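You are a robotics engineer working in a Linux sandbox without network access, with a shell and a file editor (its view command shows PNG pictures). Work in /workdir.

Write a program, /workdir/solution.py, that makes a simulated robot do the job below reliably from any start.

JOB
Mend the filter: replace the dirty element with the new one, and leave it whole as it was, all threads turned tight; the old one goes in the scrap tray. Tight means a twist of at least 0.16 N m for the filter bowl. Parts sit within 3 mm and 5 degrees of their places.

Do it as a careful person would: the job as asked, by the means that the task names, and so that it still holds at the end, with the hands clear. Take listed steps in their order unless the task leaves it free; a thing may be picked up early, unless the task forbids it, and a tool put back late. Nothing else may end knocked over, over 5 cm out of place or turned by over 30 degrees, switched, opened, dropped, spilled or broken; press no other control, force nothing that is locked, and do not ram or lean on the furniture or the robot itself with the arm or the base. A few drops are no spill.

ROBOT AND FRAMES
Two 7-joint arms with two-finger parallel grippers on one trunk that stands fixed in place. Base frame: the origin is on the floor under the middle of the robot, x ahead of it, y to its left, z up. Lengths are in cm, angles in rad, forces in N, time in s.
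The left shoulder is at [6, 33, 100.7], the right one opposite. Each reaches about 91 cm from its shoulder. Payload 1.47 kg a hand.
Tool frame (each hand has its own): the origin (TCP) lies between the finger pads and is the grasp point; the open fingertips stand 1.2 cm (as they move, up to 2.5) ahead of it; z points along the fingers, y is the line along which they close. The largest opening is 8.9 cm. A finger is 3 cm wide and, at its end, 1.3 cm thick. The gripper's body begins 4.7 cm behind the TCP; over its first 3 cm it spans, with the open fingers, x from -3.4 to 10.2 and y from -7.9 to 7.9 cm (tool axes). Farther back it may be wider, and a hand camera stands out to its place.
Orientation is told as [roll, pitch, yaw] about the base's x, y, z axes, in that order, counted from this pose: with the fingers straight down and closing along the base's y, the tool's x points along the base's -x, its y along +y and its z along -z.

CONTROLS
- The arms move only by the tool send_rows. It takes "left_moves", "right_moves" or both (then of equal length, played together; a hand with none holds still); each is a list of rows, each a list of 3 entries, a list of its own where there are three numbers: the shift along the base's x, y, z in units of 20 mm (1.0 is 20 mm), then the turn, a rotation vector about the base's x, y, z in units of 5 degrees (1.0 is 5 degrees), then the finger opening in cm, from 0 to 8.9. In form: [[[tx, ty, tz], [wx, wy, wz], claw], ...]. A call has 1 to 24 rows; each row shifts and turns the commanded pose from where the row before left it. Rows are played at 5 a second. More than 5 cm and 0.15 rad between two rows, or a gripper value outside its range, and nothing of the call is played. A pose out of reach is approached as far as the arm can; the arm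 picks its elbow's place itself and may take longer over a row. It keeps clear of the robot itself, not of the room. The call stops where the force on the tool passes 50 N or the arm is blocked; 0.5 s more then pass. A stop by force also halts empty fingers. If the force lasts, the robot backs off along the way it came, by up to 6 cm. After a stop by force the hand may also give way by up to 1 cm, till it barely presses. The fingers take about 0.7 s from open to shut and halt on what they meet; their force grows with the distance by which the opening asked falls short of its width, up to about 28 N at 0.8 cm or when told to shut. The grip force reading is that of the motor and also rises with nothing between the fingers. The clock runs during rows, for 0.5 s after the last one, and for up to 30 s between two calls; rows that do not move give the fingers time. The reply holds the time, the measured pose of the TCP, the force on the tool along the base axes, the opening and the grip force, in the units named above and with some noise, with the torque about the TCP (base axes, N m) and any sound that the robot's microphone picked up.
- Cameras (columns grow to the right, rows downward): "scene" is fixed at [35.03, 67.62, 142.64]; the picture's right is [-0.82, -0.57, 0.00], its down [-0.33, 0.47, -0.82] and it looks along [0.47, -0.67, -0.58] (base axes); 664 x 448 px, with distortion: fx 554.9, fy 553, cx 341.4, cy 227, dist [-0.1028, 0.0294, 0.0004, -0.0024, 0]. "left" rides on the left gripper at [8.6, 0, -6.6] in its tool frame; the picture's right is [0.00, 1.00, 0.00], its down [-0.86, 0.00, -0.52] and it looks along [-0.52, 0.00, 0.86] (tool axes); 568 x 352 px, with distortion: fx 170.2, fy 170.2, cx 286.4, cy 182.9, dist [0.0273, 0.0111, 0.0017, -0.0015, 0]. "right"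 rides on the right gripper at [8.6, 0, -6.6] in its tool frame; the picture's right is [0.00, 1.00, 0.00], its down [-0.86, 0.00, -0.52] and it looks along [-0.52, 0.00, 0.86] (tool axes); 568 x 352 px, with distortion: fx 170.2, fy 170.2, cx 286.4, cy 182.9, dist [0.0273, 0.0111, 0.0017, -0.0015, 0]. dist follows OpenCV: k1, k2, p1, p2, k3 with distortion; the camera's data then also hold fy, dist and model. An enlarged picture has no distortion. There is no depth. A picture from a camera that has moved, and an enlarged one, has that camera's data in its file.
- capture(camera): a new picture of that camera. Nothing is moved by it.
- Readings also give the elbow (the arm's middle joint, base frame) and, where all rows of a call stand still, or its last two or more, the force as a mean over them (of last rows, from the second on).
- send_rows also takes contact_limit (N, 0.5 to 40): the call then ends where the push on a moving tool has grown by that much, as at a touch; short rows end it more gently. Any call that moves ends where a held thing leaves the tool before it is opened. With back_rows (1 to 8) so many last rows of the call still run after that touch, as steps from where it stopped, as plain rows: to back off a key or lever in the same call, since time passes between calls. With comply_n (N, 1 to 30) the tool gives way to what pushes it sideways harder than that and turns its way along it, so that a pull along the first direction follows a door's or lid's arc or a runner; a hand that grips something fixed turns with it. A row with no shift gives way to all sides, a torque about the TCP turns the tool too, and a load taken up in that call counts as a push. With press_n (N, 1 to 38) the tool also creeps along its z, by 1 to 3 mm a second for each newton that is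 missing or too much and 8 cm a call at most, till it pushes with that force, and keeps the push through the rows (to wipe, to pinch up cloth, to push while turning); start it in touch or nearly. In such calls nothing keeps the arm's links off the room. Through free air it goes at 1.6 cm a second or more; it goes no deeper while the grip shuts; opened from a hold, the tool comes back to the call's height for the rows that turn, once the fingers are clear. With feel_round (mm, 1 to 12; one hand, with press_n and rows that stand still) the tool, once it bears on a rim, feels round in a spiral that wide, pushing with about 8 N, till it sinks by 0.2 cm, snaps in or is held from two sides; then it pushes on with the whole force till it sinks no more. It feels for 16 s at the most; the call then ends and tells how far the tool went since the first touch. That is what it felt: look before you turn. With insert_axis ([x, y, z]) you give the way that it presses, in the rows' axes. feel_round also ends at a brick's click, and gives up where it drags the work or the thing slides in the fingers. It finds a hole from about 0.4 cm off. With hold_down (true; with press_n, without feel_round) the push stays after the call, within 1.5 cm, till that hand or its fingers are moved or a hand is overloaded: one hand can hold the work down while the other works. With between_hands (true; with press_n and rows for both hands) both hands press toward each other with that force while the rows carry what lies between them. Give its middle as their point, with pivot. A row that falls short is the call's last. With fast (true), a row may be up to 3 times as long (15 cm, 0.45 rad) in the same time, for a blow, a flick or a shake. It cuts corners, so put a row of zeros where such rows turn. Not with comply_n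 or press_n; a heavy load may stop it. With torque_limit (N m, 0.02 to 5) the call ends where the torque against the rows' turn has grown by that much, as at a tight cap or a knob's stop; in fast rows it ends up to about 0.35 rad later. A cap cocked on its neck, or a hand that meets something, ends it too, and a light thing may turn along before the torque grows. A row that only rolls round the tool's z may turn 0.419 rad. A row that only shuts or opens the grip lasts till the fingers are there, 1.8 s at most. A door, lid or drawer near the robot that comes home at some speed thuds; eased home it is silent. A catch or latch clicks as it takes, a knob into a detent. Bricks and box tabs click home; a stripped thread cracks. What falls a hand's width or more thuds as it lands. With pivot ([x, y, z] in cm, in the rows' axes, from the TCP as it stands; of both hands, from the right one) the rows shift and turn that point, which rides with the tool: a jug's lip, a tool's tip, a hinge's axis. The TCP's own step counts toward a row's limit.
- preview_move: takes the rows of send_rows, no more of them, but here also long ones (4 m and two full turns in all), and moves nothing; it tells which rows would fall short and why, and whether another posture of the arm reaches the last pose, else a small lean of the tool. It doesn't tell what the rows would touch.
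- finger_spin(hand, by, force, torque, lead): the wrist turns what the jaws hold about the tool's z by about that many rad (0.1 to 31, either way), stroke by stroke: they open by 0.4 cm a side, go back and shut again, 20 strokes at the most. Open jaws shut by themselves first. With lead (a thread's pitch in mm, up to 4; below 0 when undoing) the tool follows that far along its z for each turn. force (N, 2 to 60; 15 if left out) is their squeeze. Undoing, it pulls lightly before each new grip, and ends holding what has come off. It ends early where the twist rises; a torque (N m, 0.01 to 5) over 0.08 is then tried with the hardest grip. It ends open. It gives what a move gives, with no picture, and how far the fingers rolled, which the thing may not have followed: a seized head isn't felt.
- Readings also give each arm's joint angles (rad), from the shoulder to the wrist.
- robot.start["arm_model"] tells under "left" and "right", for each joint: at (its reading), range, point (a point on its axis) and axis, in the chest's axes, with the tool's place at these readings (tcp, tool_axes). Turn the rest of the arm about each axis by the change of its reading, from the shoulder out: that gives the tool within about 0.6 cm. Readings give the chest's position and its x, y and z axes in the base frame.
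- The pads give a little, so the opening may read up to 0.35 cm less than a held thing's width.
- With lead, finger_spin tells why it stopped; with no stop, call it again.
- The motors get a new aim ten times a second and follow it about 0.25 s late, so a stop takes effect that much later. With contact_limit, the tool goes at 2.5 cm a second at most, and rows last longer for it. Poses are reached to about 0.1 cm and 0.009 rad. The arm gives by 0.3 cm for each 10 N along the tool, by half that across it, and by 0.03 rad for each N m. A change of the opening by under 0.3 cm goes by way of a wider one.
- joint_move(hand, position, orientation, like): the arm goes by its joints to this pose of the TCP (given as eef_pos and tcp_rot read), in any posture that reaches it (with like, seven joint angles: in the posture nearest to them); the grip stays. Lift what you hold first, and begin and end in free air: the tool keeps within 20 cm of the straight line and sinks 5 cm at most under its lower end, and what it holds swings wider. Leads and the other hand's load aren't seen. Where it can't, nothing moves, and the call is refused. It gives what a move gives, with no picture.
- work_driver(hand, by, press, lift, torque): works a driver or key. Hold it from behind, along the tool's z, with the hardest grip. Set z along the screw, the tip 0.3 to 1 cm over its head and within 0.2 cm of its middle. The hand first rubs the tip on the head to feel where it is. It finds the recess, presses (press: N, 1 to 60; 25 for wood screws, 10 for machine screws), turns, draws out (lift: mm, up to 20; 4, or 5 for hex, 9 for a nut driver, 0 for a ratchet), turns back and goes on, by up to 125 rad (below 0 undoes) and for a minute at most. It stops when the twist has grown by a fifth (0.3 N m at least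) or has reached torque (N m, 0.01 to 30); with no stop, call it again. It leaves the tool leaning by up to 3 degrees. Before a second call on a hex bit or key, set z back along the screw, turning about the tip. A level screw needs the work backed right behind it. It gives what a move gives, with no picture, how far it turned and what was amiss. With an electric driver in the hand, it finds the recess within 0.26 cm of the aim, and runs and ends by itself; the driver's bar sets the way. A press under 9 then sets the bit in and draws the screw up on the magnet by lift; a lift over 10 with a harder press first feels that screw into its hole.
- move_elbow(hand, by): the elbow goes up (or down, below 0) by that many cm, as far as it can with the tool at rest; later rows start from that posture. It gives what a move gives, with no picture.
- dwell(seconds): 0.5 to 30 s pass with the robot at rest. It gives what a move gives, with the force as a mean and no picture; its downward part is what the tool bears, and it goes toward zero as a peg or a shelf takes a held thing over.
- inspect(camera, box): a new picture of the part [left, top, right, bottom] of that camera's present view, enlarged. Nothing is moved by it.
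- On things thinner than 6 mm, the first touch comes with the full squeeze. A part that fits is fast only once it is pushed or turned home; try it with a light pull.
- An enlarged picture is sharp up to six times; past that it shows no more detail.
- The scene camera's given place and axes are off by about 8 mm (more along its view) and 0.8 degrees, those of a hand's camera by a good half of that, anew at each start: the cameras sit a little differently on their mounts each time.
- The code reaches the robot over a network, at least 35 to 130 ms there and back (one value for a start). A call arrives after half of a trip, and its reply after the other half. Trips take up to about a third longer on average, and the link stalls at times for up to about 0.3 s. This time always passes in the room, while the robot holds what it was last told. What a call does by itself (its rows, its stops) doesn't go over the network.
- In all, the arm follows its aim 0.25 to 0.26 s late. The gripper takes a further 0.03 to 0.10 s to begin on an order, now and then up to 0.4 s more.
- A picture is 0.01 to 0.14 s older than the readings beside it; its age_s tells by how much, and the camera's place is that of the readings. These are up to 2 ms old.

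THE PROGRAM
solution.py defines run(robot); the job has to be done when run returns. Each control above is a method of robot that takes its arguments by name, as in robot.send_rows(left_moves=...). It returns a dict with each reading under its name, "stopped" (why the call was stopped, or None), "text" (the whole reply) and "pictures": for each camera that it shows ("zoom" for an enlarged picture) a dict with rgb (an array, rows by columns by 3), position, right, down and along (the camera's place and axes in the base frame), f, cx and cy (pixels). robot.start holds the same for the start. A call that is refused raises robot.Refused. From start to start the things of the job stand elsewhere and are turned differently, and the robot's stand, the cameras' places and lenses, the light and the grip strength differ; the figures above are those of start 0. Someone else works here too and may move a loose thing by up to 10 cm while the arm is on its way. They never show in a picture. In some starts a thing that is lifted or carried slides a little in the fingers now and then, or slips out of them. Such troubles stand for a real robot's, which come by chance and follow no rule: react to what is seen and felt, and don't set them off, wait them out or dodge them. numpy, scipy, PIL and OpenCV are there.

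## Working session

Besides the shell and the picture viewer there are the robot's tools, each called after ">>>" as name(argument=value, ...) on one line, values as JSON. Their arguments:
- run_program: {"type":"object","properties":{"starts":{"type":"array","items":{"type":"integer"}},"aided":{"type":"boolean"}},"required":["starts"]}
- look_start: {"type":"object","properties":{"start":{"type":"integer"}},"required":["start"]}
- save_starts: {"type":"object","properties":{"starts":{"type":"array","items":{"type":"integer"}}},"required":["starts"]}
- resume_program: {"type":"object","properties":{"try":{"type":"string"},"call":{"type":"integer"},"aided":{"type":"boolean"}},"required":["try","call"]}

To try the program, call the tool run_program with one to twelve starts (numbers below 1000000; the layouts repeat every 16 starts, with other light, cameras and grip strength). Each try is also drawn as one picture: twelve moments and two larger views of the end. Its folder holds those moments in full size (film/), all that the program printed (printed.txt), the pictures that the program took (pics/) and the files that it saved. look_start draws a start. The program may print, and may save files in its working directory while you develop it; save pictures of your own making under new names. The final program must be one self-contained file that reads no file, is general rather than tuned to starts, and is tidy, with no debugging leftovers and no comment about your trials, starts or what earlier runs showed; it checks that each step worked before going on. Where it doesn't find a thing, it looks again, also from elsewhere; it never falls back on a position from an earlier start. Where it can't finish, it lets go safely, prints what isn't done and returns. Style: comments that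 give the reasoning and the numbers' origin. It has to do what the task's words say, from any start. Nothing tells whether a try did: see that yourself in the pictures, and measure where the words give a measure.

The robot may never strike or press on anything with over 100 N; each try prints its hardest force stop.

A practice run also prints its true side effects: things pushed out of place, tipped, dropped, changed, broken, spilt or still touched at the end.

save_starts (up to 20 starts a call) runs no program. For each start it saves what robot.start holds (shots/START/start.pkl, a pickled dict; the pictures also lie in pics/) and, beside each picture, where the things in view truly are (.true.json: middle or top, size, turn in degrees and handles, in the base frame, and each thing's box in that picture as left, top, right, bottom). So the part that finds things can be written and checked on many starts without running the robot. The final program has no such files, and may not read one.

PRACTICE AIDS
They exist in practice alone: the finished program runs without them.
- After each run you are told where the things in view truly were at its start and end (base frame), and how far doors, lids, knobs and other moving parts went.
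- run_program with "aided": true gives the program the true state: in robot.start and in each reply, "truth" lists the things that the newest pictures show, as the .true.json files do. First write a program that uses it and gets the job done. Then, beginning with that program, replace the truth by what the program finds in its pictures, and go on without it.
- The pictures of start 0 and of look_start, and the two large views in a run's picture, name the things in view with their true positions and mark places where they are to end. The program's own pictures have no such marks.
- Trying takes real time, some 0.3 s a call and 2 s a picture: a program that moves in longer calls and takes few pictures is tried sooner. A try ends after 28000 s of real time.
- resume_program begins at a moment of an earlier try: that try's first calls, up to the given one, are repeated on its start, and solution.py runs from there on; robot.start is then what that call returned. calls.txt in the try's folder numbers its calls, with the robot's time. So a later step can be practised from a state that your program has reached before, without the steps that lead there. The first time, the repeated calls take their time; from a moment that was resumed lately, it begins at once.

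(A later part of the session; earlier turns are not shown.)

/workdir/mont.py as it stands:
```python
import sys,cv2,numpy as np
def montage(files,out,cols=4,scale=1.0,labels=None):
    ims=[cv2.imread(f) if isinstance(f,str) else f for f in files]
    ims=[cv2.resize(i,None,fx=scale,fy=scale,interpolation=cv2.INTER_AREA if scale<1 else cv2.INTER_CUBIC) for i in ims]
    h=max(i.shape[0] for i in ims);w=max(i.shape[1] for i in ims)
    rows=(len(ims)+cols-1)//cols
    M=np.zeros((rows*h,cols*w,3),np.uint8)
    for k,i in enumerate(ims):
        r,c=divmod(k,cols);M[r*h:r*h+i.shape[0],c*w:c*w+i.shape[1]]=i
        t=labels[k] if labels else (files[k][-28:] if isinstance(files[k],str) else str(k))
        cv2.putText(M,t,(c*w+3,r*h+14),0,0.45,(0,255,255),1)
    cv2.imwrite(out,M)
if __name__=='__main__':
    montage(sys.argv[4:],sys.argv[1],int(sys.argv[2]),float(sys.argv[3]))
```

View /workdir/v/a.png

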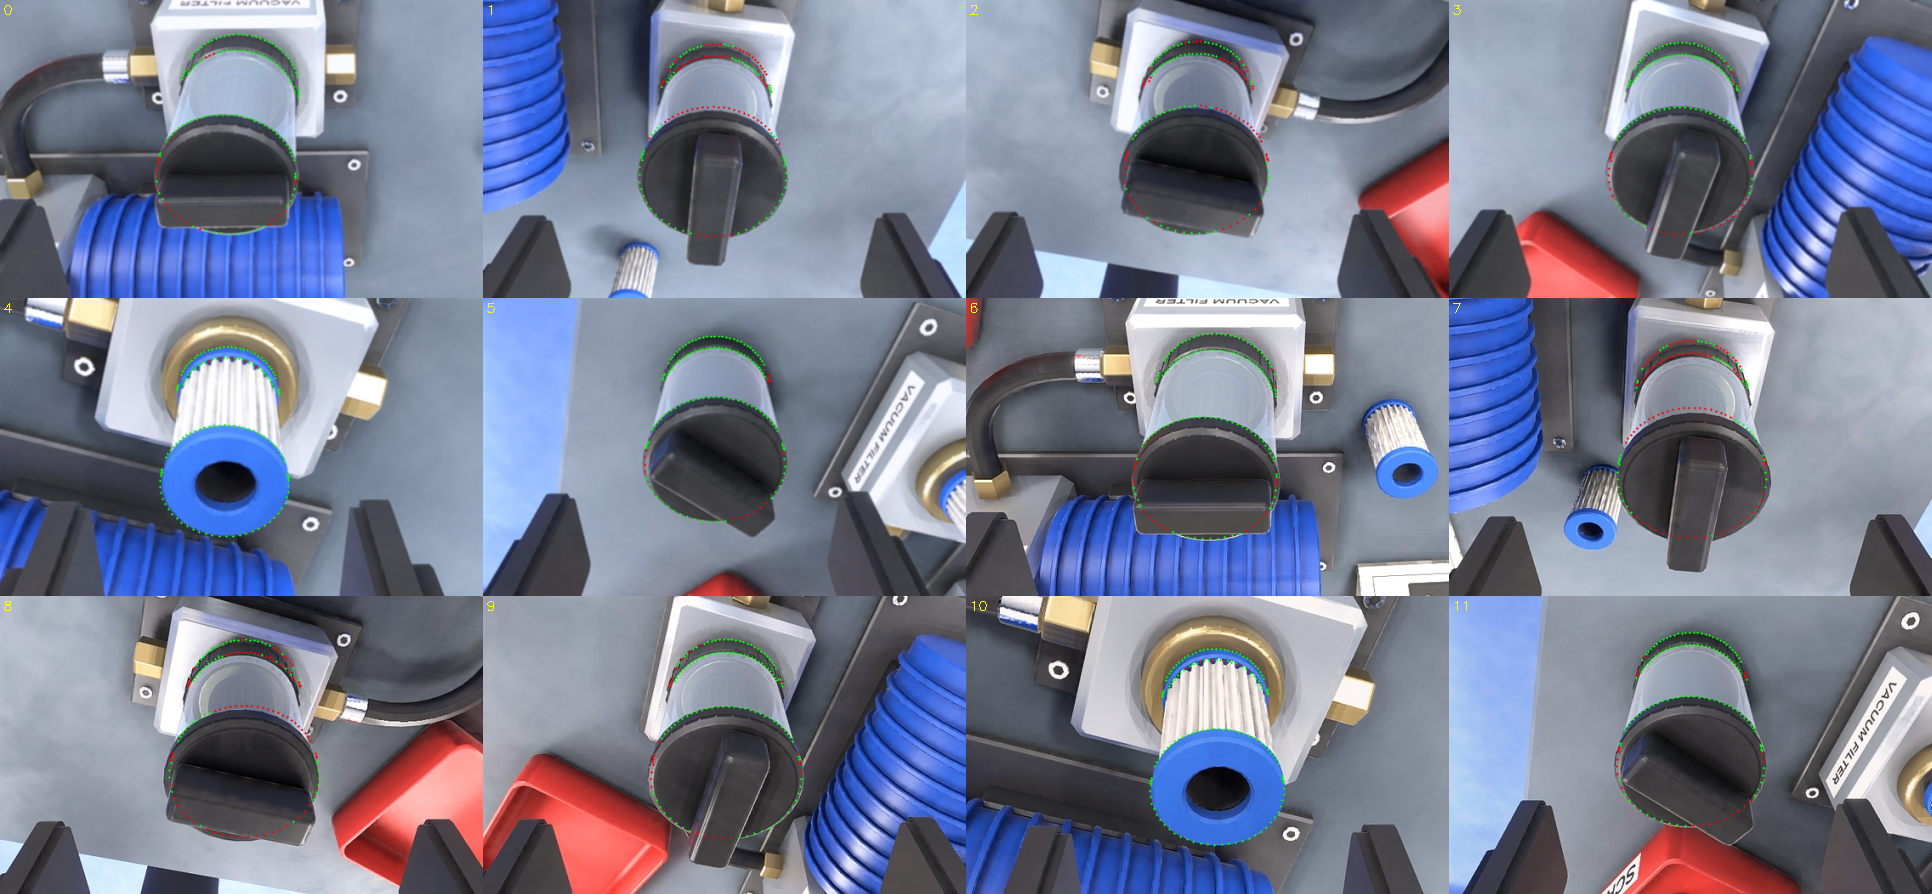

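```bash
cd /workdir && ls -la . src data runs | head -100 && cat lib0.py && cat src/a_head.py
```

```text
.:
total 124
drwxr-xr-x 10 agent agent  4096 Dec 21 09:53 .
drwxr-xr-x 22 root  root   4096 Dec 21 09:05 ..
drwxr-xr-x  2 agent agent  4096 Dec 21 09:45 __pycache__
drwxr-xr-x  2 agent agent  4096 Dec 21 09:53 data
-rw-r--r--  1 agent agent   803 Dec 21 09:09 e1.py
-rw-r--r--  1 agent agent  6643 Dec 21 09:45 e10.py
-rw-r--r--  1 agent agent   759 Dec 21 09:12 e2.py
-rw-r--r--  1 agent agent   626 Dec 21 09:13 e3.py
-rw-r--r--  1 agent agent   759 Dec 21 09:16 e4.py
-rw-r--r--  1 agent agent   706 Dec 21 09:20 e5.py
-rw-r--r--  1 agent agent   866 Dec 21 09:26 e6.py
-rw-r--r--  1 agent agent   585 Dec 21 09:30 e7.py
-rw-r--r--  1 agent agent  1224 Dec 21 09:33 e8.py
-rw-r--r--  1 agent agent  4193 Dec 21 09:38 e9.py
-rw-r--r--  1 agent agent  4636 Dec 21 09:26 lib0.py
-rw-r--r--  1 agent agent   786 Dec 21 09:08 mont.py
drwxr-xr-x  2 agent agent  4096 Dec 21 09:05 pics
drwxr-xr-x 28 agent agent  4096 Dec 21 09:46 runs
drwxr-xr-x 18 agent agent  4096 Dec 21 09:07 shots
-rw-r--r--  1 agent agent 11279 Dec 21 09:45 solution.py
drwxr-xr-x  2 agent agent  4096 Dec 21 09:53 src
drwxr-xr-x  3 agent agent  4096 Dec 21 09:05 start0
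-rw-r--r--  1 agent agent  2901 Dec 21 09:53 t.py
drwxr-xr-x  2 agent agent  4096 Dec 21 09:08 v
-rw-r--r--  1 agent agent  6281 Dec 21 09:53 vis.py

data:
total 178180
drwxr-xr-x  2 agent agent     4096 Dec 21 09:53 .
drwxr-xr-x 10 agent agent     4096 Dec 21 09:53 ..
-rw-r--r--  1 agent agent 15002063 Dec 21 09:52 16.pkl
-rw-r--r--  1 agent agent 17401751 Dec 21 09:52 17.pkl
-rw-r--r--  1 agent agent 15001497 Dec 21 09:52 18.pkl
-rw-r--r--  1 agent agent 15002603 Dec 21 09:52 19.pkl
-rw-r--r--  1 agent agent 15002063 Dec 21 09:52 20.pkl
-rw-r--r--  1 agent agent 16202122 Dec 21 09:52 21.pkl
-rw-r--r--  1 agent agent 15002063 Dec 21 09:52 22.pkl
-rw-r--r--  1 agent agent 11401438 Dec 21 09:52 23.pkl
-rw-r--r--  1 agent agent 17401751 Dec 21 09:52 24.pkl
-rw-r--r--  1 agent agent 15002655 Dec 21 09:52 25.pkl
-rw-r--r--  1 agent agent 15002313 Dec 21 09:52 26.pkl
-rw-r--r--  1 agent agent 15002063 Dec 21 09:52 27.pkl
-rw-r--r--  1 agent agent      729 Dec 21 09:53 mounts.pk

runs:
total 112
drwxr-xr-x 28 agent agent 4096 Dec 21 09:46 .
drwxr-xr-x 10 agent agent 4096 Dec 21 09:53 ..
drwxr-xr-x  4 agent agent 4096 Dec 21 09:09 002_start0
drwxr-xr-x  4 agent agent 4096 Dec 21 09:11 003_start0
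drwxr-xr-x  4 agent agent 4096 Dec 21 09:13 004_start0
drwxr-xr-x  4 agent agent 4096 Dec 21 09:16 005_start0
drwxr-xr-x  4 agent agent 4096 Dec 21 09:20 006_start0
drwxr-xr-x  4 agent agent 4096 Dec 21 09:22 007_start0
drwxr-xr-x  4 agent agent 4096 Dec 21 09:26 008_start0
drwxr-xr-x  4 agent agent 4096 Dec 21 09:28 009_start0
drwxr-xr-x  3 agent agent 4096 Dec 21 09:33 010_start0
drwxr-xr-x  3 agent agent 4096 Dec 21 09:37 011_start0
drwxr-xr-x  4 agent agent 4096 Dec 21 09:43 012_start1
drwxr-xr-x  4 agent agent 4096 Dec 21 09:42 012_start11
drwxr-xr-x  4 agent agent 4096 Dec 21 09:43 012_start3
drwxr-xr-x  4 agent agent 4096 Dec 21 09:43 012_start9
drwxr-xr-x  4 agent agent 4096 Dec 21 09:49 013_start16
drwxr-xr-x  4 agent agent 4096 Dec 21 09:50 013_start17
drwxr-xr-x  4 agent agent 4096 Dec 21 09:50 013_start18
drwxr-xr-x  4 agent agent 4096 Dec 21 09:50 013_start19
drwxr-xr-x  4 agent agent 4096 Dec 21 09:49 013_start20
drwxr-xr-x  4 agent agent 4096 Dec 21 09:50 013_start21
drwxr-xr-x  4 agent agent 4096 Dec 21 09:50 013_start22
drwxr-xr-x  4 agent agent 4096 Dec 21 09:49 013_start23
drwxr-xr-x  4 agent agent 4096 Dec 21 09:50 013_start24
drwxr-xr-x  4 agent agent 4096 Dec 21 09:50 013_start25
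drwxr-xr-x  4 agent agent 4096 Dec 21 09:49 013_start26
drwxr-xr-x  4 agent agent 4096 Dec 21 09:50 013_start27

src:
total 12
drwxr-xr-x  2 agent agent 4096 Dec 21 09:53 .
drwxr-xr-x 10 agent agent 4096 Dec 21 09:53 ..
-rw-r--r--  1 agent agent 1511 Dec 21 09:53 a_head.py
import numpy as np, cv2, math, pickle
from scipy.spatial.transform import Rotation as Rot
R0=np.diag([-1.,1.,-1.])
def rpy2R(r): return Rot.from_euler('xyz',r).as_matrix()@R0
def R2rpy(R): return Rot.from_matrix(R@R0.T).as_euler('xyz')
def toolR(yaw,tilt=0.):
    # tilt>0: fingers point outward (along the heading yaw)
    return Rot.from_euler('z',yaw).as_matrix()@Rot.from_euler('y',-tilt).as_matrix()@R0
class Arm:
    def __init__(s,robot,side,st): s.r=robot;s.side=side;s.st=st;s.claw=min(8.9,st['last'][side+'_grip_width'])
    def g(s,k): return np.array(s.st['last'][s.side+'_'+k])
    @property
    def p(s): return s.g('eef_pos')
    @property
    def R(s): return rpy2R(s.g('tcp_rot'))
    def note(s,r,tag=''):
        if s.side+'_eef_pos' in r: s.st['last']={**s.st['last'],**r}
        l=s.st['last'];k=s.side
        print(tag,'t',l['clock'],'p',l[k+'_eef_pos'],'r',l[k+'_tcp_rot'],'F',l[k+'_contact_force'],'T',l[k+'_torque'],'w',l[k+'_grip_width'],l[k+'_gripper_force'],'q1,7',l[k+'_joint angles'][0],l[k+'_joint angles'][6],'STOP' if r['stopped'] else '',r['stopped'] or '')
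        extra=[x for x in r['text'].split('\n') if not x.startswith(('clock','left_','right_','chest','left joints allow','right joints allow','stops so far','stopped in'))]
        if extra: print('     >>',' | '.join(extra))
        return r
    def rows(s,p=None,R=None,claw=None,step=4.,astep=.14,n=None):
        d=np.zeros(3) if p is None else np.array(p)-s.p
        w=np.zeros(3) if R is None else Rot.from_matrix(R@s.R.T).as_rotvec()
        if claw is not None: s.claw=claw
        n=n or max(1,math.ceil(np.linalg.norm(d)/step),math.ceil(np.linalg.norm(w)/astep))
        return [[list(d/n/2),list(np.degrees(w)/n/5),float(s.claw)] for _ in range(n)]
    def send(s,rows,tag='rows',**k):
        while rows:
            r=s.note(s.r.send_rows(**{s.side+'_moves':rows[:24]},**k),tag); rows=rows[24:]
            if r['stopped']:
                if not k: raise RuntimeError('stopped')
                break
        return r
    def move(s,p=None,R=None,claw=None,step=4.,astep=.14,n=None,tag='move',**k):
        return s.send(s.rows(p,R,claw,step,astep,n),tag,**k)
    def preview(s,p,R):
        return s.r.preview_move(**{s.side+'_moves':s.rows(p,R,n=1)})
    def still(s,n,claw=None,tag='still',**k):
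        if claw is not None: s.claw=claw
        return s.send([[[0,0,0],[0,0,0],s.claw]]*n,tag,**k)
def setup(robot):
    st={'last':robot.start}
    return Arm(robot,'left',st),Arm(robot,'right',st)
def project(pic,P):
    d=np.array(P,float)-pic['position']
    x=d@pic['right']/(d@pic['along']);y=d@pic['down']/(d@pic['along'])
    if 'dist' in pic:
        k1,k2,p1,p2,k3=pic['dist'];r2=x*x+y*y;g=1+k1*r2+k2*r2*r2+k3*r2**3
        x,y=x*g+2*p1*x*y+p2*(r2+2*x*x),y*g+p1*(r2+2*y*y)+2*p2*x*y
    return np.stack([pic['f']*x+pic['cx'],pic.get('fy',pic['f'])*y+pic['cy']],-1)
def zoom(robot,cam,pic,P,rad):
    u,v=project(pic,P);h=rad*pic['f']/((np.array(P)-pic['position'])@pic['along'])
    H,W=pic['rgb'].shape[:2]
    return robot.inspect(camera=cam,box=[int(max(0,u-h)),int(max(0,v-h)),int(min(W,u+h)),int(min(H,v+h))])['pictures']['zoom']
def truth(r,name):
    T=r['truth']
    return [t for t in (T['things'] if isinstance(T,dict) else T) if t['name']==name][0]
def fk(model,q,chest=(0,0,100.7)):
    R=np.eye(3);t=np.zeros(3);pts=[]
    for a,p,q0,qi in zip(model['axis'],model['point'],model['at'],q):
        a=np.array(a);a=a/np.linalg.norm(a);p=np.array(p)
        pts.append(R@p+t+chest)
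        Ri=Rot.from_rotvec(a*(qi-q0)).as_matrix()
        t=R@(p-Ri@p)+t;R=R@Ri
    return R@model['tcp']+t+chest,R@np.array(model['tool_axes']).T,pts
def ray(pic,uv):
    x=(uv[0]-pic['cx'])/pic['f'];y=(uv[1]-pic['cy'])/pic.get('fy',pic['f'])
    if 'dist' in pic:
        x,y=cv2.undistortPoints(np.array([[[x,y]]]),np.eye(3),np.array(pic['dist']))[0,0]
    d=x*np.array(pic['right'])+y*np.array(pic['down'])+np.array(pic['along']);return d/np.linalg.norm(d)
def loadpic(path):
    import json
    d=json.load(open(path[:-4]+'.json'))
    d={k:(np.array(v) if isinstance(v,list) else v) for k,v in d.items()}
    d['rgb']=cv2.imread(path)[:,:,::-1].copy();return d
def tri(obs):
    A=np.zeros((3,3));b=np.zeros(3)
    for pic,uv in obs:
        d=ray(pic,uv);M=np.eye(3)-np.outer(d,d);A+=M;b+=M@pic['position']
    return np.linalg.solve(A,b)

def tb(r,n='filter bowl'):
    try:
        t=truth(r,n); print('      truth',n,t['centre'],t['yaw'],t['tilt'])
    except Exception as e: print('no truth',e)
def look(robot,P,rad,cam='left'):
    r=robot.capture(camera=cam); zoom(robot,cam,r['pictures'][cam],P,rad); return r
"""Replace the element of a vacuum filter.

The bowl is unscrewed and stood on the bench, the dirty element goes into the
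scrap tray, the new one onto the spigot, and the bowl is screwed on again.
Every part is found with the hand cameras by fitting its outline, is looked at
again just before it is touched, and is set down by touch.

Lengths are in cm, angles in rad, forces in N; all in the base frame unless said.
"""
import math
from collections import namedtuple

import cv2
import numpy as np
from scipy import ndimage
from scipy.spatial.transform import Rotation

UP = np.array([0.0, 0.0, 1.0])
TURN = 2 * math.pi


class Failed(Exception):
    """A step cannot be finished."""


class Lost(Exception):
    """The held part has left the fingers."""


def unit(v):
    return v / np.maximum(np.linalg.norm(v, axis=-1, keepdims=True), 1e-9)


def dot(a, b):
    return np.sum(a * b, axis=-1)


def rotation(vector):
    return Rotation.from_rotvec(vector).as_matrix()


def level(angle):
    """The horizontal unit vector with this bearing."""
    return np.array([math.cos(angle), math.sin(angle), 0.0])


def bearing(v):
    return math.atan2(v[1], v[0])


def wrap(angle, period=TURN):
    return (angle + period / 2) % period - period / 2


def apart(a, b):
    """Horizontal distance."""
    return np.linalg.norm((np.asarray(a) - b)[..., :2], axis=-1)


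def at_height(p, z):
    return np.array([p[0], p[1], z])


def angle_between(a, b):
    return math.acos(np.clip(dot(unit(a), unit(b)), -1, 1))
```

```bash
cd /workdir && cat vis.py && cat t.py && cat e10.py
```

```text
exec(open('/workdir/src/a_head.py').read())
# A rim is a circle where a band of the part's colour ends: height over the foot, radius, the side (+1 up) on which the band lies,
Rim = namedtuple("Rim", "height radius side outer")
Shape = namedtuple("Shape", "name length radius colour rims")
BOWL = Shape("bowl", 9.0, 2.7, "black", [Rim(0.0, 2.68, 1, True), Rim(1.3, 2.52, -1, False), Rim(6.5, 2.6, 1, False), Rim(7.1, 2.6, -1, True)])
CAPS = [Rim(0.05, 1.55, 1, True), Rim(0.4, 1.42, -1, False), Rim(4.6, 1.55, 1, False), Rim(4.95, 1.55, -1, True)]
NEW = Shape("new element", 5.0, 1.55, "blue", CAPS)
OLD = Shape("dirty element", 5.0, 1.55, "dull blue", CAPS)
STEP = {"black": 0.35, "blue": 0.18, "dull blue": 0.08}

class View:
    def __init__(self, picture, mount=np.zeros(6), hand=None):
        self.picture = picture
        self.rgb = picture["rgb"].astype(np.float32)
        self.hand = hand
        self.layers = {}
        self.correct(mount)

    def correct(self, mount):
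        told = np.array([self.picture[k] for k in ("right", "down", "along")], float).T
        self.eye = self.picture["position"] + told @ mount[:3]
        self.axes = told @ rotation(mount[3:])

    def project(self, points):
        pic = self.picture
        d = (points - self.eye) @ self.axes
        depth = np.maximum(d[..., 2], 1e-3)
        x, y = np.clip(d[..., 0] / depth, -3, 3), np.clip(d[..., 1] / depth, -3, 3)
        if "dist" in pic:
            k1, k2, p1, p2, k3 = pic["dist"]
            r2 = x * x + y * y
            gain = 1 + r2 * (k1 + r2 * (k2 + r2 * k3))
            x, y = (x * gain + 2 * p1 * x * y + p2 * (r2 + 2 * x * x),
                    y * gain + 2 * p2 * x * y + p1 * (r2 + 2 * y * y))
        return pic["f"] * x + pic["cx"], pic.get("fy", pic["f"]) * y + pic["cy"]

    def pixel(self, point):
        """The size of one pixel at that point, in cm."""
        return max(float((point - self.eye) @ self.axes[:, 2]), 1.0) / self.picture["f"]

    def layer(self, colour):
        if colour not in self.layers:
            r, g, b = cv2.GaussianBlur(self.rgb, (0, 0), 0.7).transpose(2, 0, 1)
            if colour == "black":
                value = -np.log((r + g + b) / 3 + 15)
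            elif colour == "red":
                value = (r - (g + b) / 2) / (r + (g + b) / 2 + 30)
            else:
                value = (b - r) / (b + r + 30)
            self.layers[colour] = value
        return self.layers[colour]

    def sample(self, colour, points):
        u, v = self.project(points)
        return ndimage.map_coordinates(self.layer(colour), [v, u], order=1, cval=np.nan)

    def sees(self, points):
        u, v = self.project(points)
        rows, columns = self.rgb.shape[:2]
        inside = (u > 2) & (u < columns - 3) & (v > 2) & (v < rows - 3)
        if self.hand is None:
            return inside
        tcp, tool, width = self.hand
        start, ray = (self.eye - tcp) @ tool, (points - self.eye) @ tool
        ray = np.where(np.abs(ray) < 1e-6, 1e-6, ray)
        tip = 2.5 - 1.3 * (width / 8.9) ** 2
        gap = width / 2
        for side in (-1, 1):
            for low, high in (((-1.6, side * gap, -2.0), (1.6, side * (gap + 1.3), tip)),
                              ((-1.8, side * (gap + 0.3), -7.0), (1.8, side * (gap + 3.0), -1.0))):
                a, b = (low - start) / ray, (high - start) / ray
                enter, leave = np.minimum(a, b).max(-1), np.maximum(a, b).min(-1)
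                inside &= ~((enter < leave) & (enter < 1))
        return inside


def outline(shape, foot, axis, eye, count):
    foot, axis = foot[..., None, :], axis[..., None, :]
    above = dot(eye - foot, axis)
    aside = eye - foot - above[..., None] * axis + 1e-6
    toward = unit(aside)
    across = np.cross(axis, toward)
    graze = np.arccos(np.minimum(1, shape.radius / np.linalg.norm(aside, axis=-1)))
    spread = np.linspace(-1, 1, count)
    points, normals, shown = [], [], []
    for rim in shape.rims:
        face = rim.outer & ((above - rim.height) * rim.side < 0)
        angle = np.where(face, math.pi + spread * (math.pi - graze), spread * graze * 0.85)[..., None]
        radial = np.cos(angle) * toward + np.sin(angle) * across
        p = foot + rim.height * axis + rim.radius * radial
        n = unit(np.cross(np.cross(axis, radial), p - eye))
        points.append(p)
        normals.append(n * np.sign(dot(n, rim.side * axis - rim.outer * radial))[..., None])
        shown.append(np.broadcast_to(face | (graze > 0.4), p.shape[:-1]))
    flanks = np.repeat([-1, 1], max(1, count // 8))
    share = np.tile(np.linspace(0, 1, len(flanks) // 2 + 2)[1:-1], 2)[:, None]
    for low, high in (shape.rims[:2], shape.rims[2:]):
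        angle = (graze * flanks)[..., None]
        radial = np.cos(angle) * toward + np.sin(angle) * across
        p = foot + (low.height + share * (high.height - low.height)) * axis + max(low.radius, high.radius) * radial
        points.append(p)
        normals.append(-radial)
        shown.append(np.broadcast_to(graze > 0.4, p.shape[:-1]))
    return np.concatenate(points, -2), np.concatenate(normals, -2), np.concatenate(shown, -1)


def contrast(view, shape, foot, axis, offset):
    p, n, shown = outline(shape, foot, axis, view.eye, 9)
    step = view.sample(shape.colour, p + offset * n) - view.sample(shape.colour, p - offset * n)
    step = np.nan_to_num(np.tanh(step / STEP[shape.colour])) * shown
    return step.sum(-1) / np.maximum(shown.sum(-1), 18)


def edges(view, shape, foot, axis, reach):
    p, n, shown = outline(shape, foot, axis, view.eye, 32)
    shown = shown & view.sees(p)
    pixel = view.pixel(foot + axis * shape.length / 2)
    half = max(3, int(reach / pixel * 2))
    s = np.arange(-half - 4, half + 5) * pixel / 2
    profile = view.sample(shape.colour, p[:, None] + s[:, None] * n[:, None])
    rise = np.nan_to_num(profile[:, 8:] - profile[:, :-8]) / STEP[shape.colour]
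    s = s[4:-4]
    peak = np.argmax(np.tanh(rise / 3) * np.exp(-0.5 * (s / s[-1]) ** 2), axis=1)
    near = np.abs(np.arange(len(s)) - peak[:, None]) <= 4
    strength = (rise * near).max(1)
    weight = np.maximum(rise - 0.5 * strength[:, None], 0) * near + 1e-9
    shift = (weight * s).sum(1) / weight.sum(1)
    return p, n, shift, shown & (strength > 0.5), shown
from vis import *
import vis,pickle,glob
np.set_printoptions(precision=3,suppress=True,linewidth=160)
TN={'bowl':'filter bowl','new element':'element','dirty element':'dirty element'}
def tfoot(d,sh):
    t=d['truth'][TN[sh.name]];return np.array(t['centre'])-[0,0,sh.length/2]
obs=[]
starts=sorted(glob.glob('data/*.pkl'))
for k,f in enumerate(starts):
    for d in pickle.load(open(f,'rb')):
        if d['tag'] in('cal0','cal1','cal2','cal3','bowl'): sh=BOWL
        elif d['tag']=='el_seated': sh=NEW
        else: continue
        obs.append([k,sh.name,View(d['zoom'],hand=(d['p'],d['R'],d['w'])),tfoot(d,sh),d['tag']])
        if d['tag']=='cal0':
            pass
M=np.zeros((len(starts),6));SH={'bowl':BOWL,'new element':NEW};OFF=np.zeros((len(obs),2))
g=np.stack(np.meshgrid(*[np.arange(-.8,.81,.1)]*2,[0]),-1).reshape(-1,3)
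for k in range(len(starts)):
    o=[o for o in obs if o[0]==k and o[4]=='cal1'][0]
    c=contrast(o[2],BOWL,o[3]+g,UP,.15);M[k,:3]=-g[c.argmax()]@o[2].axes
for it,reach in enumerate([.4,.3,.2,.2,.12,.12,.1,.1]):
    n0=6*len(starts);n1=n0+16;NP=n1+2*len(obs);J=[];b=[]
    for j,(k,name,v,foot,tag) in enumerate(obs):
        v.correct(M[k]);sh=SH[name];foot=foot+[*OFF[j],0]
        p,n,s,ok,shown=edges(v,sh,foot,UP,reach)
        A=np.zeros((len(p),NP));A[:,6*k:6*k+3]=-n@v.axes;A[:,6*k+3:6*k+6]=-np.cross(p-v.eye,n)@v.axes
        rad=unit((p-foot)*[1,1,0]);o=n0+(0 if name=='bowl' else 8)
        for i in range(4):
            sl=slice(32*i,32*i+32);A[sl,o+2*i]=n[sl,2];A[sl,o+2*i+1]=dot(n,rad)[sl]
        A[:,n1+2*j:n1+2*j+2]=n[:,:2]
        ok[128:]=False
        J.append(A[ok]);b.append(s[ok])
    J=np.concatenate(J);b=np.concatenate(b);x=np.zeros(NP)
    sig=np.r_[np.tile([.3]*3+[.005]*3,len(starts)),[.3 if it>1 else .001]*16,np.repeat([.001 if o[4][:3]=='cal' else .03 for o in obs],2)];cur=np.r_[M.ravel(),np.zeros(16),OFF.ravel()]
    for _ in range(5):
        w=1/(1+((b-J@x)/(reach/4))**2)/.06**2
        x=np.linalg.solve(J.T@(J*w[:,None])+np.diag(1/sig**2),J.T@(w*b)-cur/sig**2)
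    M+=x[:n0].reshape(-1,6);OFF+=x[n1:].reshape(-1,2)
    for name,o in(('bowl',n0),('new element',n0+8)):
        SH[name]=SH[name]._replace(rims=[r._replace(height=r.height+x[o+2*i],radius=r.radius+x[o+2*i+1]) for i,r in enumerate(SH[name].rims)])
    print(reach,len(b),np.median(np.abs(b-J@x)))
print(M)
for s in SH.values(): print(np.array([r[:2] for r in s.rims]))
pickle.dump(M,open('data/mounts.pk','wb'))
from mont import montage
ims=[]
for j,(k,name,v,foot,tag) in list(enumerate(obs))[:6]+list(enumerate(obs))[30:36]:
    v.correct(M[k]);p,n,s,ok,shown=edges(v,SH[name],foot+[*OFF[j],0],UP,.1);im=v.picture['rgb'][:,:,::-1].copy()
    for u,w,o,sh_,ss in zip(*v.project(p),ok,shown,s): cv2.circle(im,(int(round(u)),int(round(w))),1,(0,255,0) if o and abs(ss)<.06 else (0,0,255) if sh_ else (255,0,255),-1)
    ims.append(im)
montage(ims,'v/a.png',4,.85)
import sys,traceback
def run(robot):
    out=sys.stdout;sys.stdout=open('log.txt','w');D=[]
    try: run2(robot,D,out)
    except Exception as e: traceback.print_exc(file=sys.stdout);print('FAIL',repr(e),file=out)
    pickle.dump(D,open('data.pkl','wb'));sys.stdout.close();sys.stdout=out
def run2(robot,D,out):
    L,Rr=setup(robot)
    def snap(a,tag,P=None,rad=5):
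        r=robot.capture(camera=a.side);upd(r);pic=r['pictures'][a.side]
        z=zoom(robot,a.side,pic,P,rad) if P is not None else None
        D.append(dict(tag=tag,side=a.side,p=a.p,R=a.R,w=a.g('grip_width'),wide=pic,zoom=z,truth=dict(T),seen=[t['name'] for t in r['truth']]))
    last={}
    T={}
    def upd(r):
        for t in r.get('truth',[]): T[t['name']]=t
    def see(cam):
        upd(robot.capture(camera=cam))
    def C(n): return np.array(T[n].get('centre',T[n].get('top')))
    def rel(a,r,n,tag):
        upd(r);t=T[n];print('REL',tag,n,np.round(a.R.T@(C(n)-a.p),2),'tilt',t['tilt'],'w',a.g('grip_width'),'at',t['centre'])
        v=a.R.T@(C(n)-a.p)
        if tag not in('grip','lift1') and (np.linalg.norm(v-last[n][0])>.2 or r['stopped'] and 'force' not in r['stopped']):
            print('SLID',n,tag,np.round(v-last[n][0],1),t['tilt'],t['centre'],a.g('grip_width'),r['stopped'],file=out)
        last[n]=(v,t['tilt'])
        if a.g('grip_width')<1:
            print([x for x in r['text'].split('\n') if not x.startswith(('left_','right_','chest'))][1:],file=out)
            r=robot.dwell(seconds=3);a.move([55,a.p[1],98],toolR(.3 if a is L else -2.6));snap(a,'lost');see('scene');print('LOST',T[n],file=out);raise RuntimeError('lost')
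    def fine(a,p,R):
        for i in range(3):
            if np.abs(np.array(p)-a.p).max()<0.08: break
            a.move(p,R,tag='  fine')
    def TR(yaw,head,tilt):
        return Rot.from_rotvec(-tilt*np.array([-np.sin(head),np.cos(head),0])).as_matrix()@toolR(yaw)
    def spin(a,ang,lead=0.,step=.14,**k):
        n=math.ceil(abs(ang)/step)
        return a.send([[[0,0,ang/n/6.283*lead/2],[0,0,np.degrees(ang/n)/5],a.claw]]*n,'spin',**k)
    upd(robot.start)
    A=C('filter bowl');A[2]=0;Z=np.array([0,0,1.])
    print('START',{k:C(k).tolist() for k in T})
    head=math.atan2(A[1]-33,A[0]-6)
    L.note(robot.joint_move(hand='left',position=[57,22,106],orientation=[0,0,0.1],like=[0.3,0.4,0,1.2,0,1.4,-2.7]),'jm');snap(L,'survey0')
    L.move([57,0,106],toolR(0));snap(L,'survey1')
    L.move(A+[-5,2,95],toolR(0),claw=8.9);snap(L,'cal0',A+83*Z,6)
    spin(L,1.7,0,.38);L.move(A+[0,0,90]);snap(L,'cal1',A+83*Z,6)
    spin(L,1.7,0,.38);snap(L,'cal2',A+83*Z,6)
    spin(L,1.6,0,.38);snap(L,'cal3',A+83*Z,6)
    spin(L,-5.0,0,.38);L.move(A+89.8*Z,toolR(0),claw=7.5)
    L.move(A+83.6*Z,toolR(0),step=2)
    for k in range(4):
        L.still(3,claw=0); spin(L,5.0,0.2,.28)
        if k<3: L.still(2,claw=6.5); spin(L,-5.0,0,.38)
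    r=L.move(L.p+3*Z,step=1,contact_limit=8);rel(L,r,'filter bowl','lift1')
    Rt=TR(5.0,head,.1);rim=A+85.1*Z
    r=L.move(rim-Rt[:,2]*5.1,Rt,step=1);rel(L,r,'filter bowl','lift2')
    S=np.array([57,A[1]-1,0.])
    r=L.move(S+90*Z,toolR(5.0));rel(L,r,'filter bowl','over')
    snap(L,'bowl_in_hand',L.p+L.R[:,2]*1.5,6);r=L.move(S+80*Z);rel(L,r,'filter bowl','down')
    r=L.move(S+78*Z,contact_limit=3,step=.5);rel(L,r,'filter bowl','set')
    L.still(2,claw=7.5);L.move(S+92*Z);spin(L,-4.7,0,.38)
    L.move([55,30,100]);see('left');print('NOW',{k:C(k).tolist() for k in T})
    h=math.atan2(A[1]+33,A[0]-6);Rd=TR(h-np.pi,h,.6)
    p=A+83.8*Z
    Rr.note(robot.joint_move(hand='right',position=list(p-Rd[:,2]*10+3*Z),orientation=list(R2rpy(Rd)),like=[h,0.8,0,1.1,0,0.7,0]),'jm')
    Rr.move(p-Rd[:,2]*5,Rd,claw=5.5);snap(Rr,'dirty',A+82*Z,4);Rr.move(p,Rd,step=1.5);r=Rr.still(3,claw=0);rel(Rr,r,'dirty element','grip')
    r=Rr.move(p+4*Z,step=1);rel(Rr,r,'dirty element','lift')
    see('right');Tr=C('filter scrap');h=math.atan2(Tr[1]+33,Tr[0]-6);Rd=TR(h-np.pi,h,.6)
    r=Rr.move([Tr[0],Tr[1],88],Rd);rel(Rr,r,'dirty element','over')
    snap(Rr,'over_tray');Tr=C('filter scrap')
    r=Rr.move([Tr[0],Tr[1],80],Rd);rel(Rr,r,'dirty element','down')
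    r=Rr.move([Tr[0],Tr[1],77.5],contact_limit=3,step=.5);rel(Rr,r,'dirty element','set')
    Rr.still(2,claw=5.5);Rr.move(Rr.p-Rd[:,2]*6+6*Z);snap(Rr,'in_tray',C('dirty element'),5);Rr.move([50,-30,102])
    see('left');E=C('element');print('NOW',{k:C(k).tolist() for k in T})
    yaw=np.pi/2 if E[0]<66 else 0.3
    L.move([E[0]-3,E[1],90],toolR(yaw),claw=5);see('left');E=C('element')
    for i in range(3):
        E=C('element');E[2]=0;d=np.hypot(E[0]-6,E[1]-33);tl=max(0,(d-70)/22);Re=TR(yaw,math.atan2(E[1]-33,E[0]-6),tl)
        upd(L.move(E+83*Z,Re));snap(L,'element',E+76.5*Z,4)
        if np.linalg.norm(C('element')[:2]-E[:2])>.5: print('MOVED element',E,C('element'),'hand',L.p,file=out);L.move(L.p+[-3,0,6]);continue
        upd(L.move(E+79.3*Z,step=1.5,contact_limit=5))
        if np.linalg.norm(C('element')[:2]-E[:2])>.5: print('MOVED late element',E,C('element'),'hand',L.p,file=out);L.move(L.p+[-3,0,9]);continue
        break
    r=L.still(3,claw=0);rel(L,r,'element','grip')
    r=L.move([E[0]-1,E[1],88]);rel(L,r,'element','lift')
    Re=TR(0.3,head,tl);r=L.move(A+88*Z,Rot.from_euler('z',0.3-yaw).as_matrix()@L.R if tl else toolR(.3));rel(L,r,'element','over');snap(L,'el_in_hand',C('element'),4.5)
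    d=L.p-C('element');p=A+84.1*Z+d
    fine(L,p,L.R);r=L.move(L.p-3*Z,step=.3,contact_limit=5);rel(L,r,'element','touch')
    if C('element')[2]>82.3: r=L.still(4,press_n=8,feel_round=5);rel(L,r,'element','feel')
    L.still(2,claw=5);L.move(A+89.5*Z,toolR(.3));snap(L,'el_seated',A+82*Z,4);L.move([S[0],S[1],90],claw=7.5);see('left');B=C('filter bowl');B[2]=0;print('NOW',{k:C(k).tolist() for k in T})
    L.move(B+90*Z);spin(L,4.7,0,.38)
    for i in range(3):
        B=C('filter bowl');B[2]=0
        L.move(B+90*Z);upd(L.move(B+86*Z));snap(L,'bowl',B+79*Z,6)
        if np.linalg.norm(C('filter bowl')[:2]-B[:2])>.5: print('MOVED bowl',B,C('filter bowl'),'hand',L.p,file=out);L.move(L.p+[0,0,4]);continue
        upd(L.move(B+79.1*Z,step=2,contact_limit=5))
        if np.linalg.norm(C('filter bowl')[:2]-B[:2])>.5: print('MOVED late bowl',B,C('filter bowl'),'hand',L.p,file=out);L.move(L.p+[0,0,11]);continue
        break
    r=L.still(3,claw=0);rel(L,r,'filter bowl','grip')
    r=L.move(B+90*Z);rel(L,r,'filter bowl','lift')
    r=L.move(rim-Rt[:,2]*5.1,Rt);rel(L,r,'filter bowl','over')
    r=L.move(A+87*Z,toolR(5.0),step=1,contact_limit=4);fine(L,A+85.5*Z,toolR(5.0))
    r=L.move(A+83*Z,step=.3,contact_limit=4);rel(L,r,'filter bowl','touch')
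    L.still(2,claw=7.5);L.move(A+89.8*Z)
```

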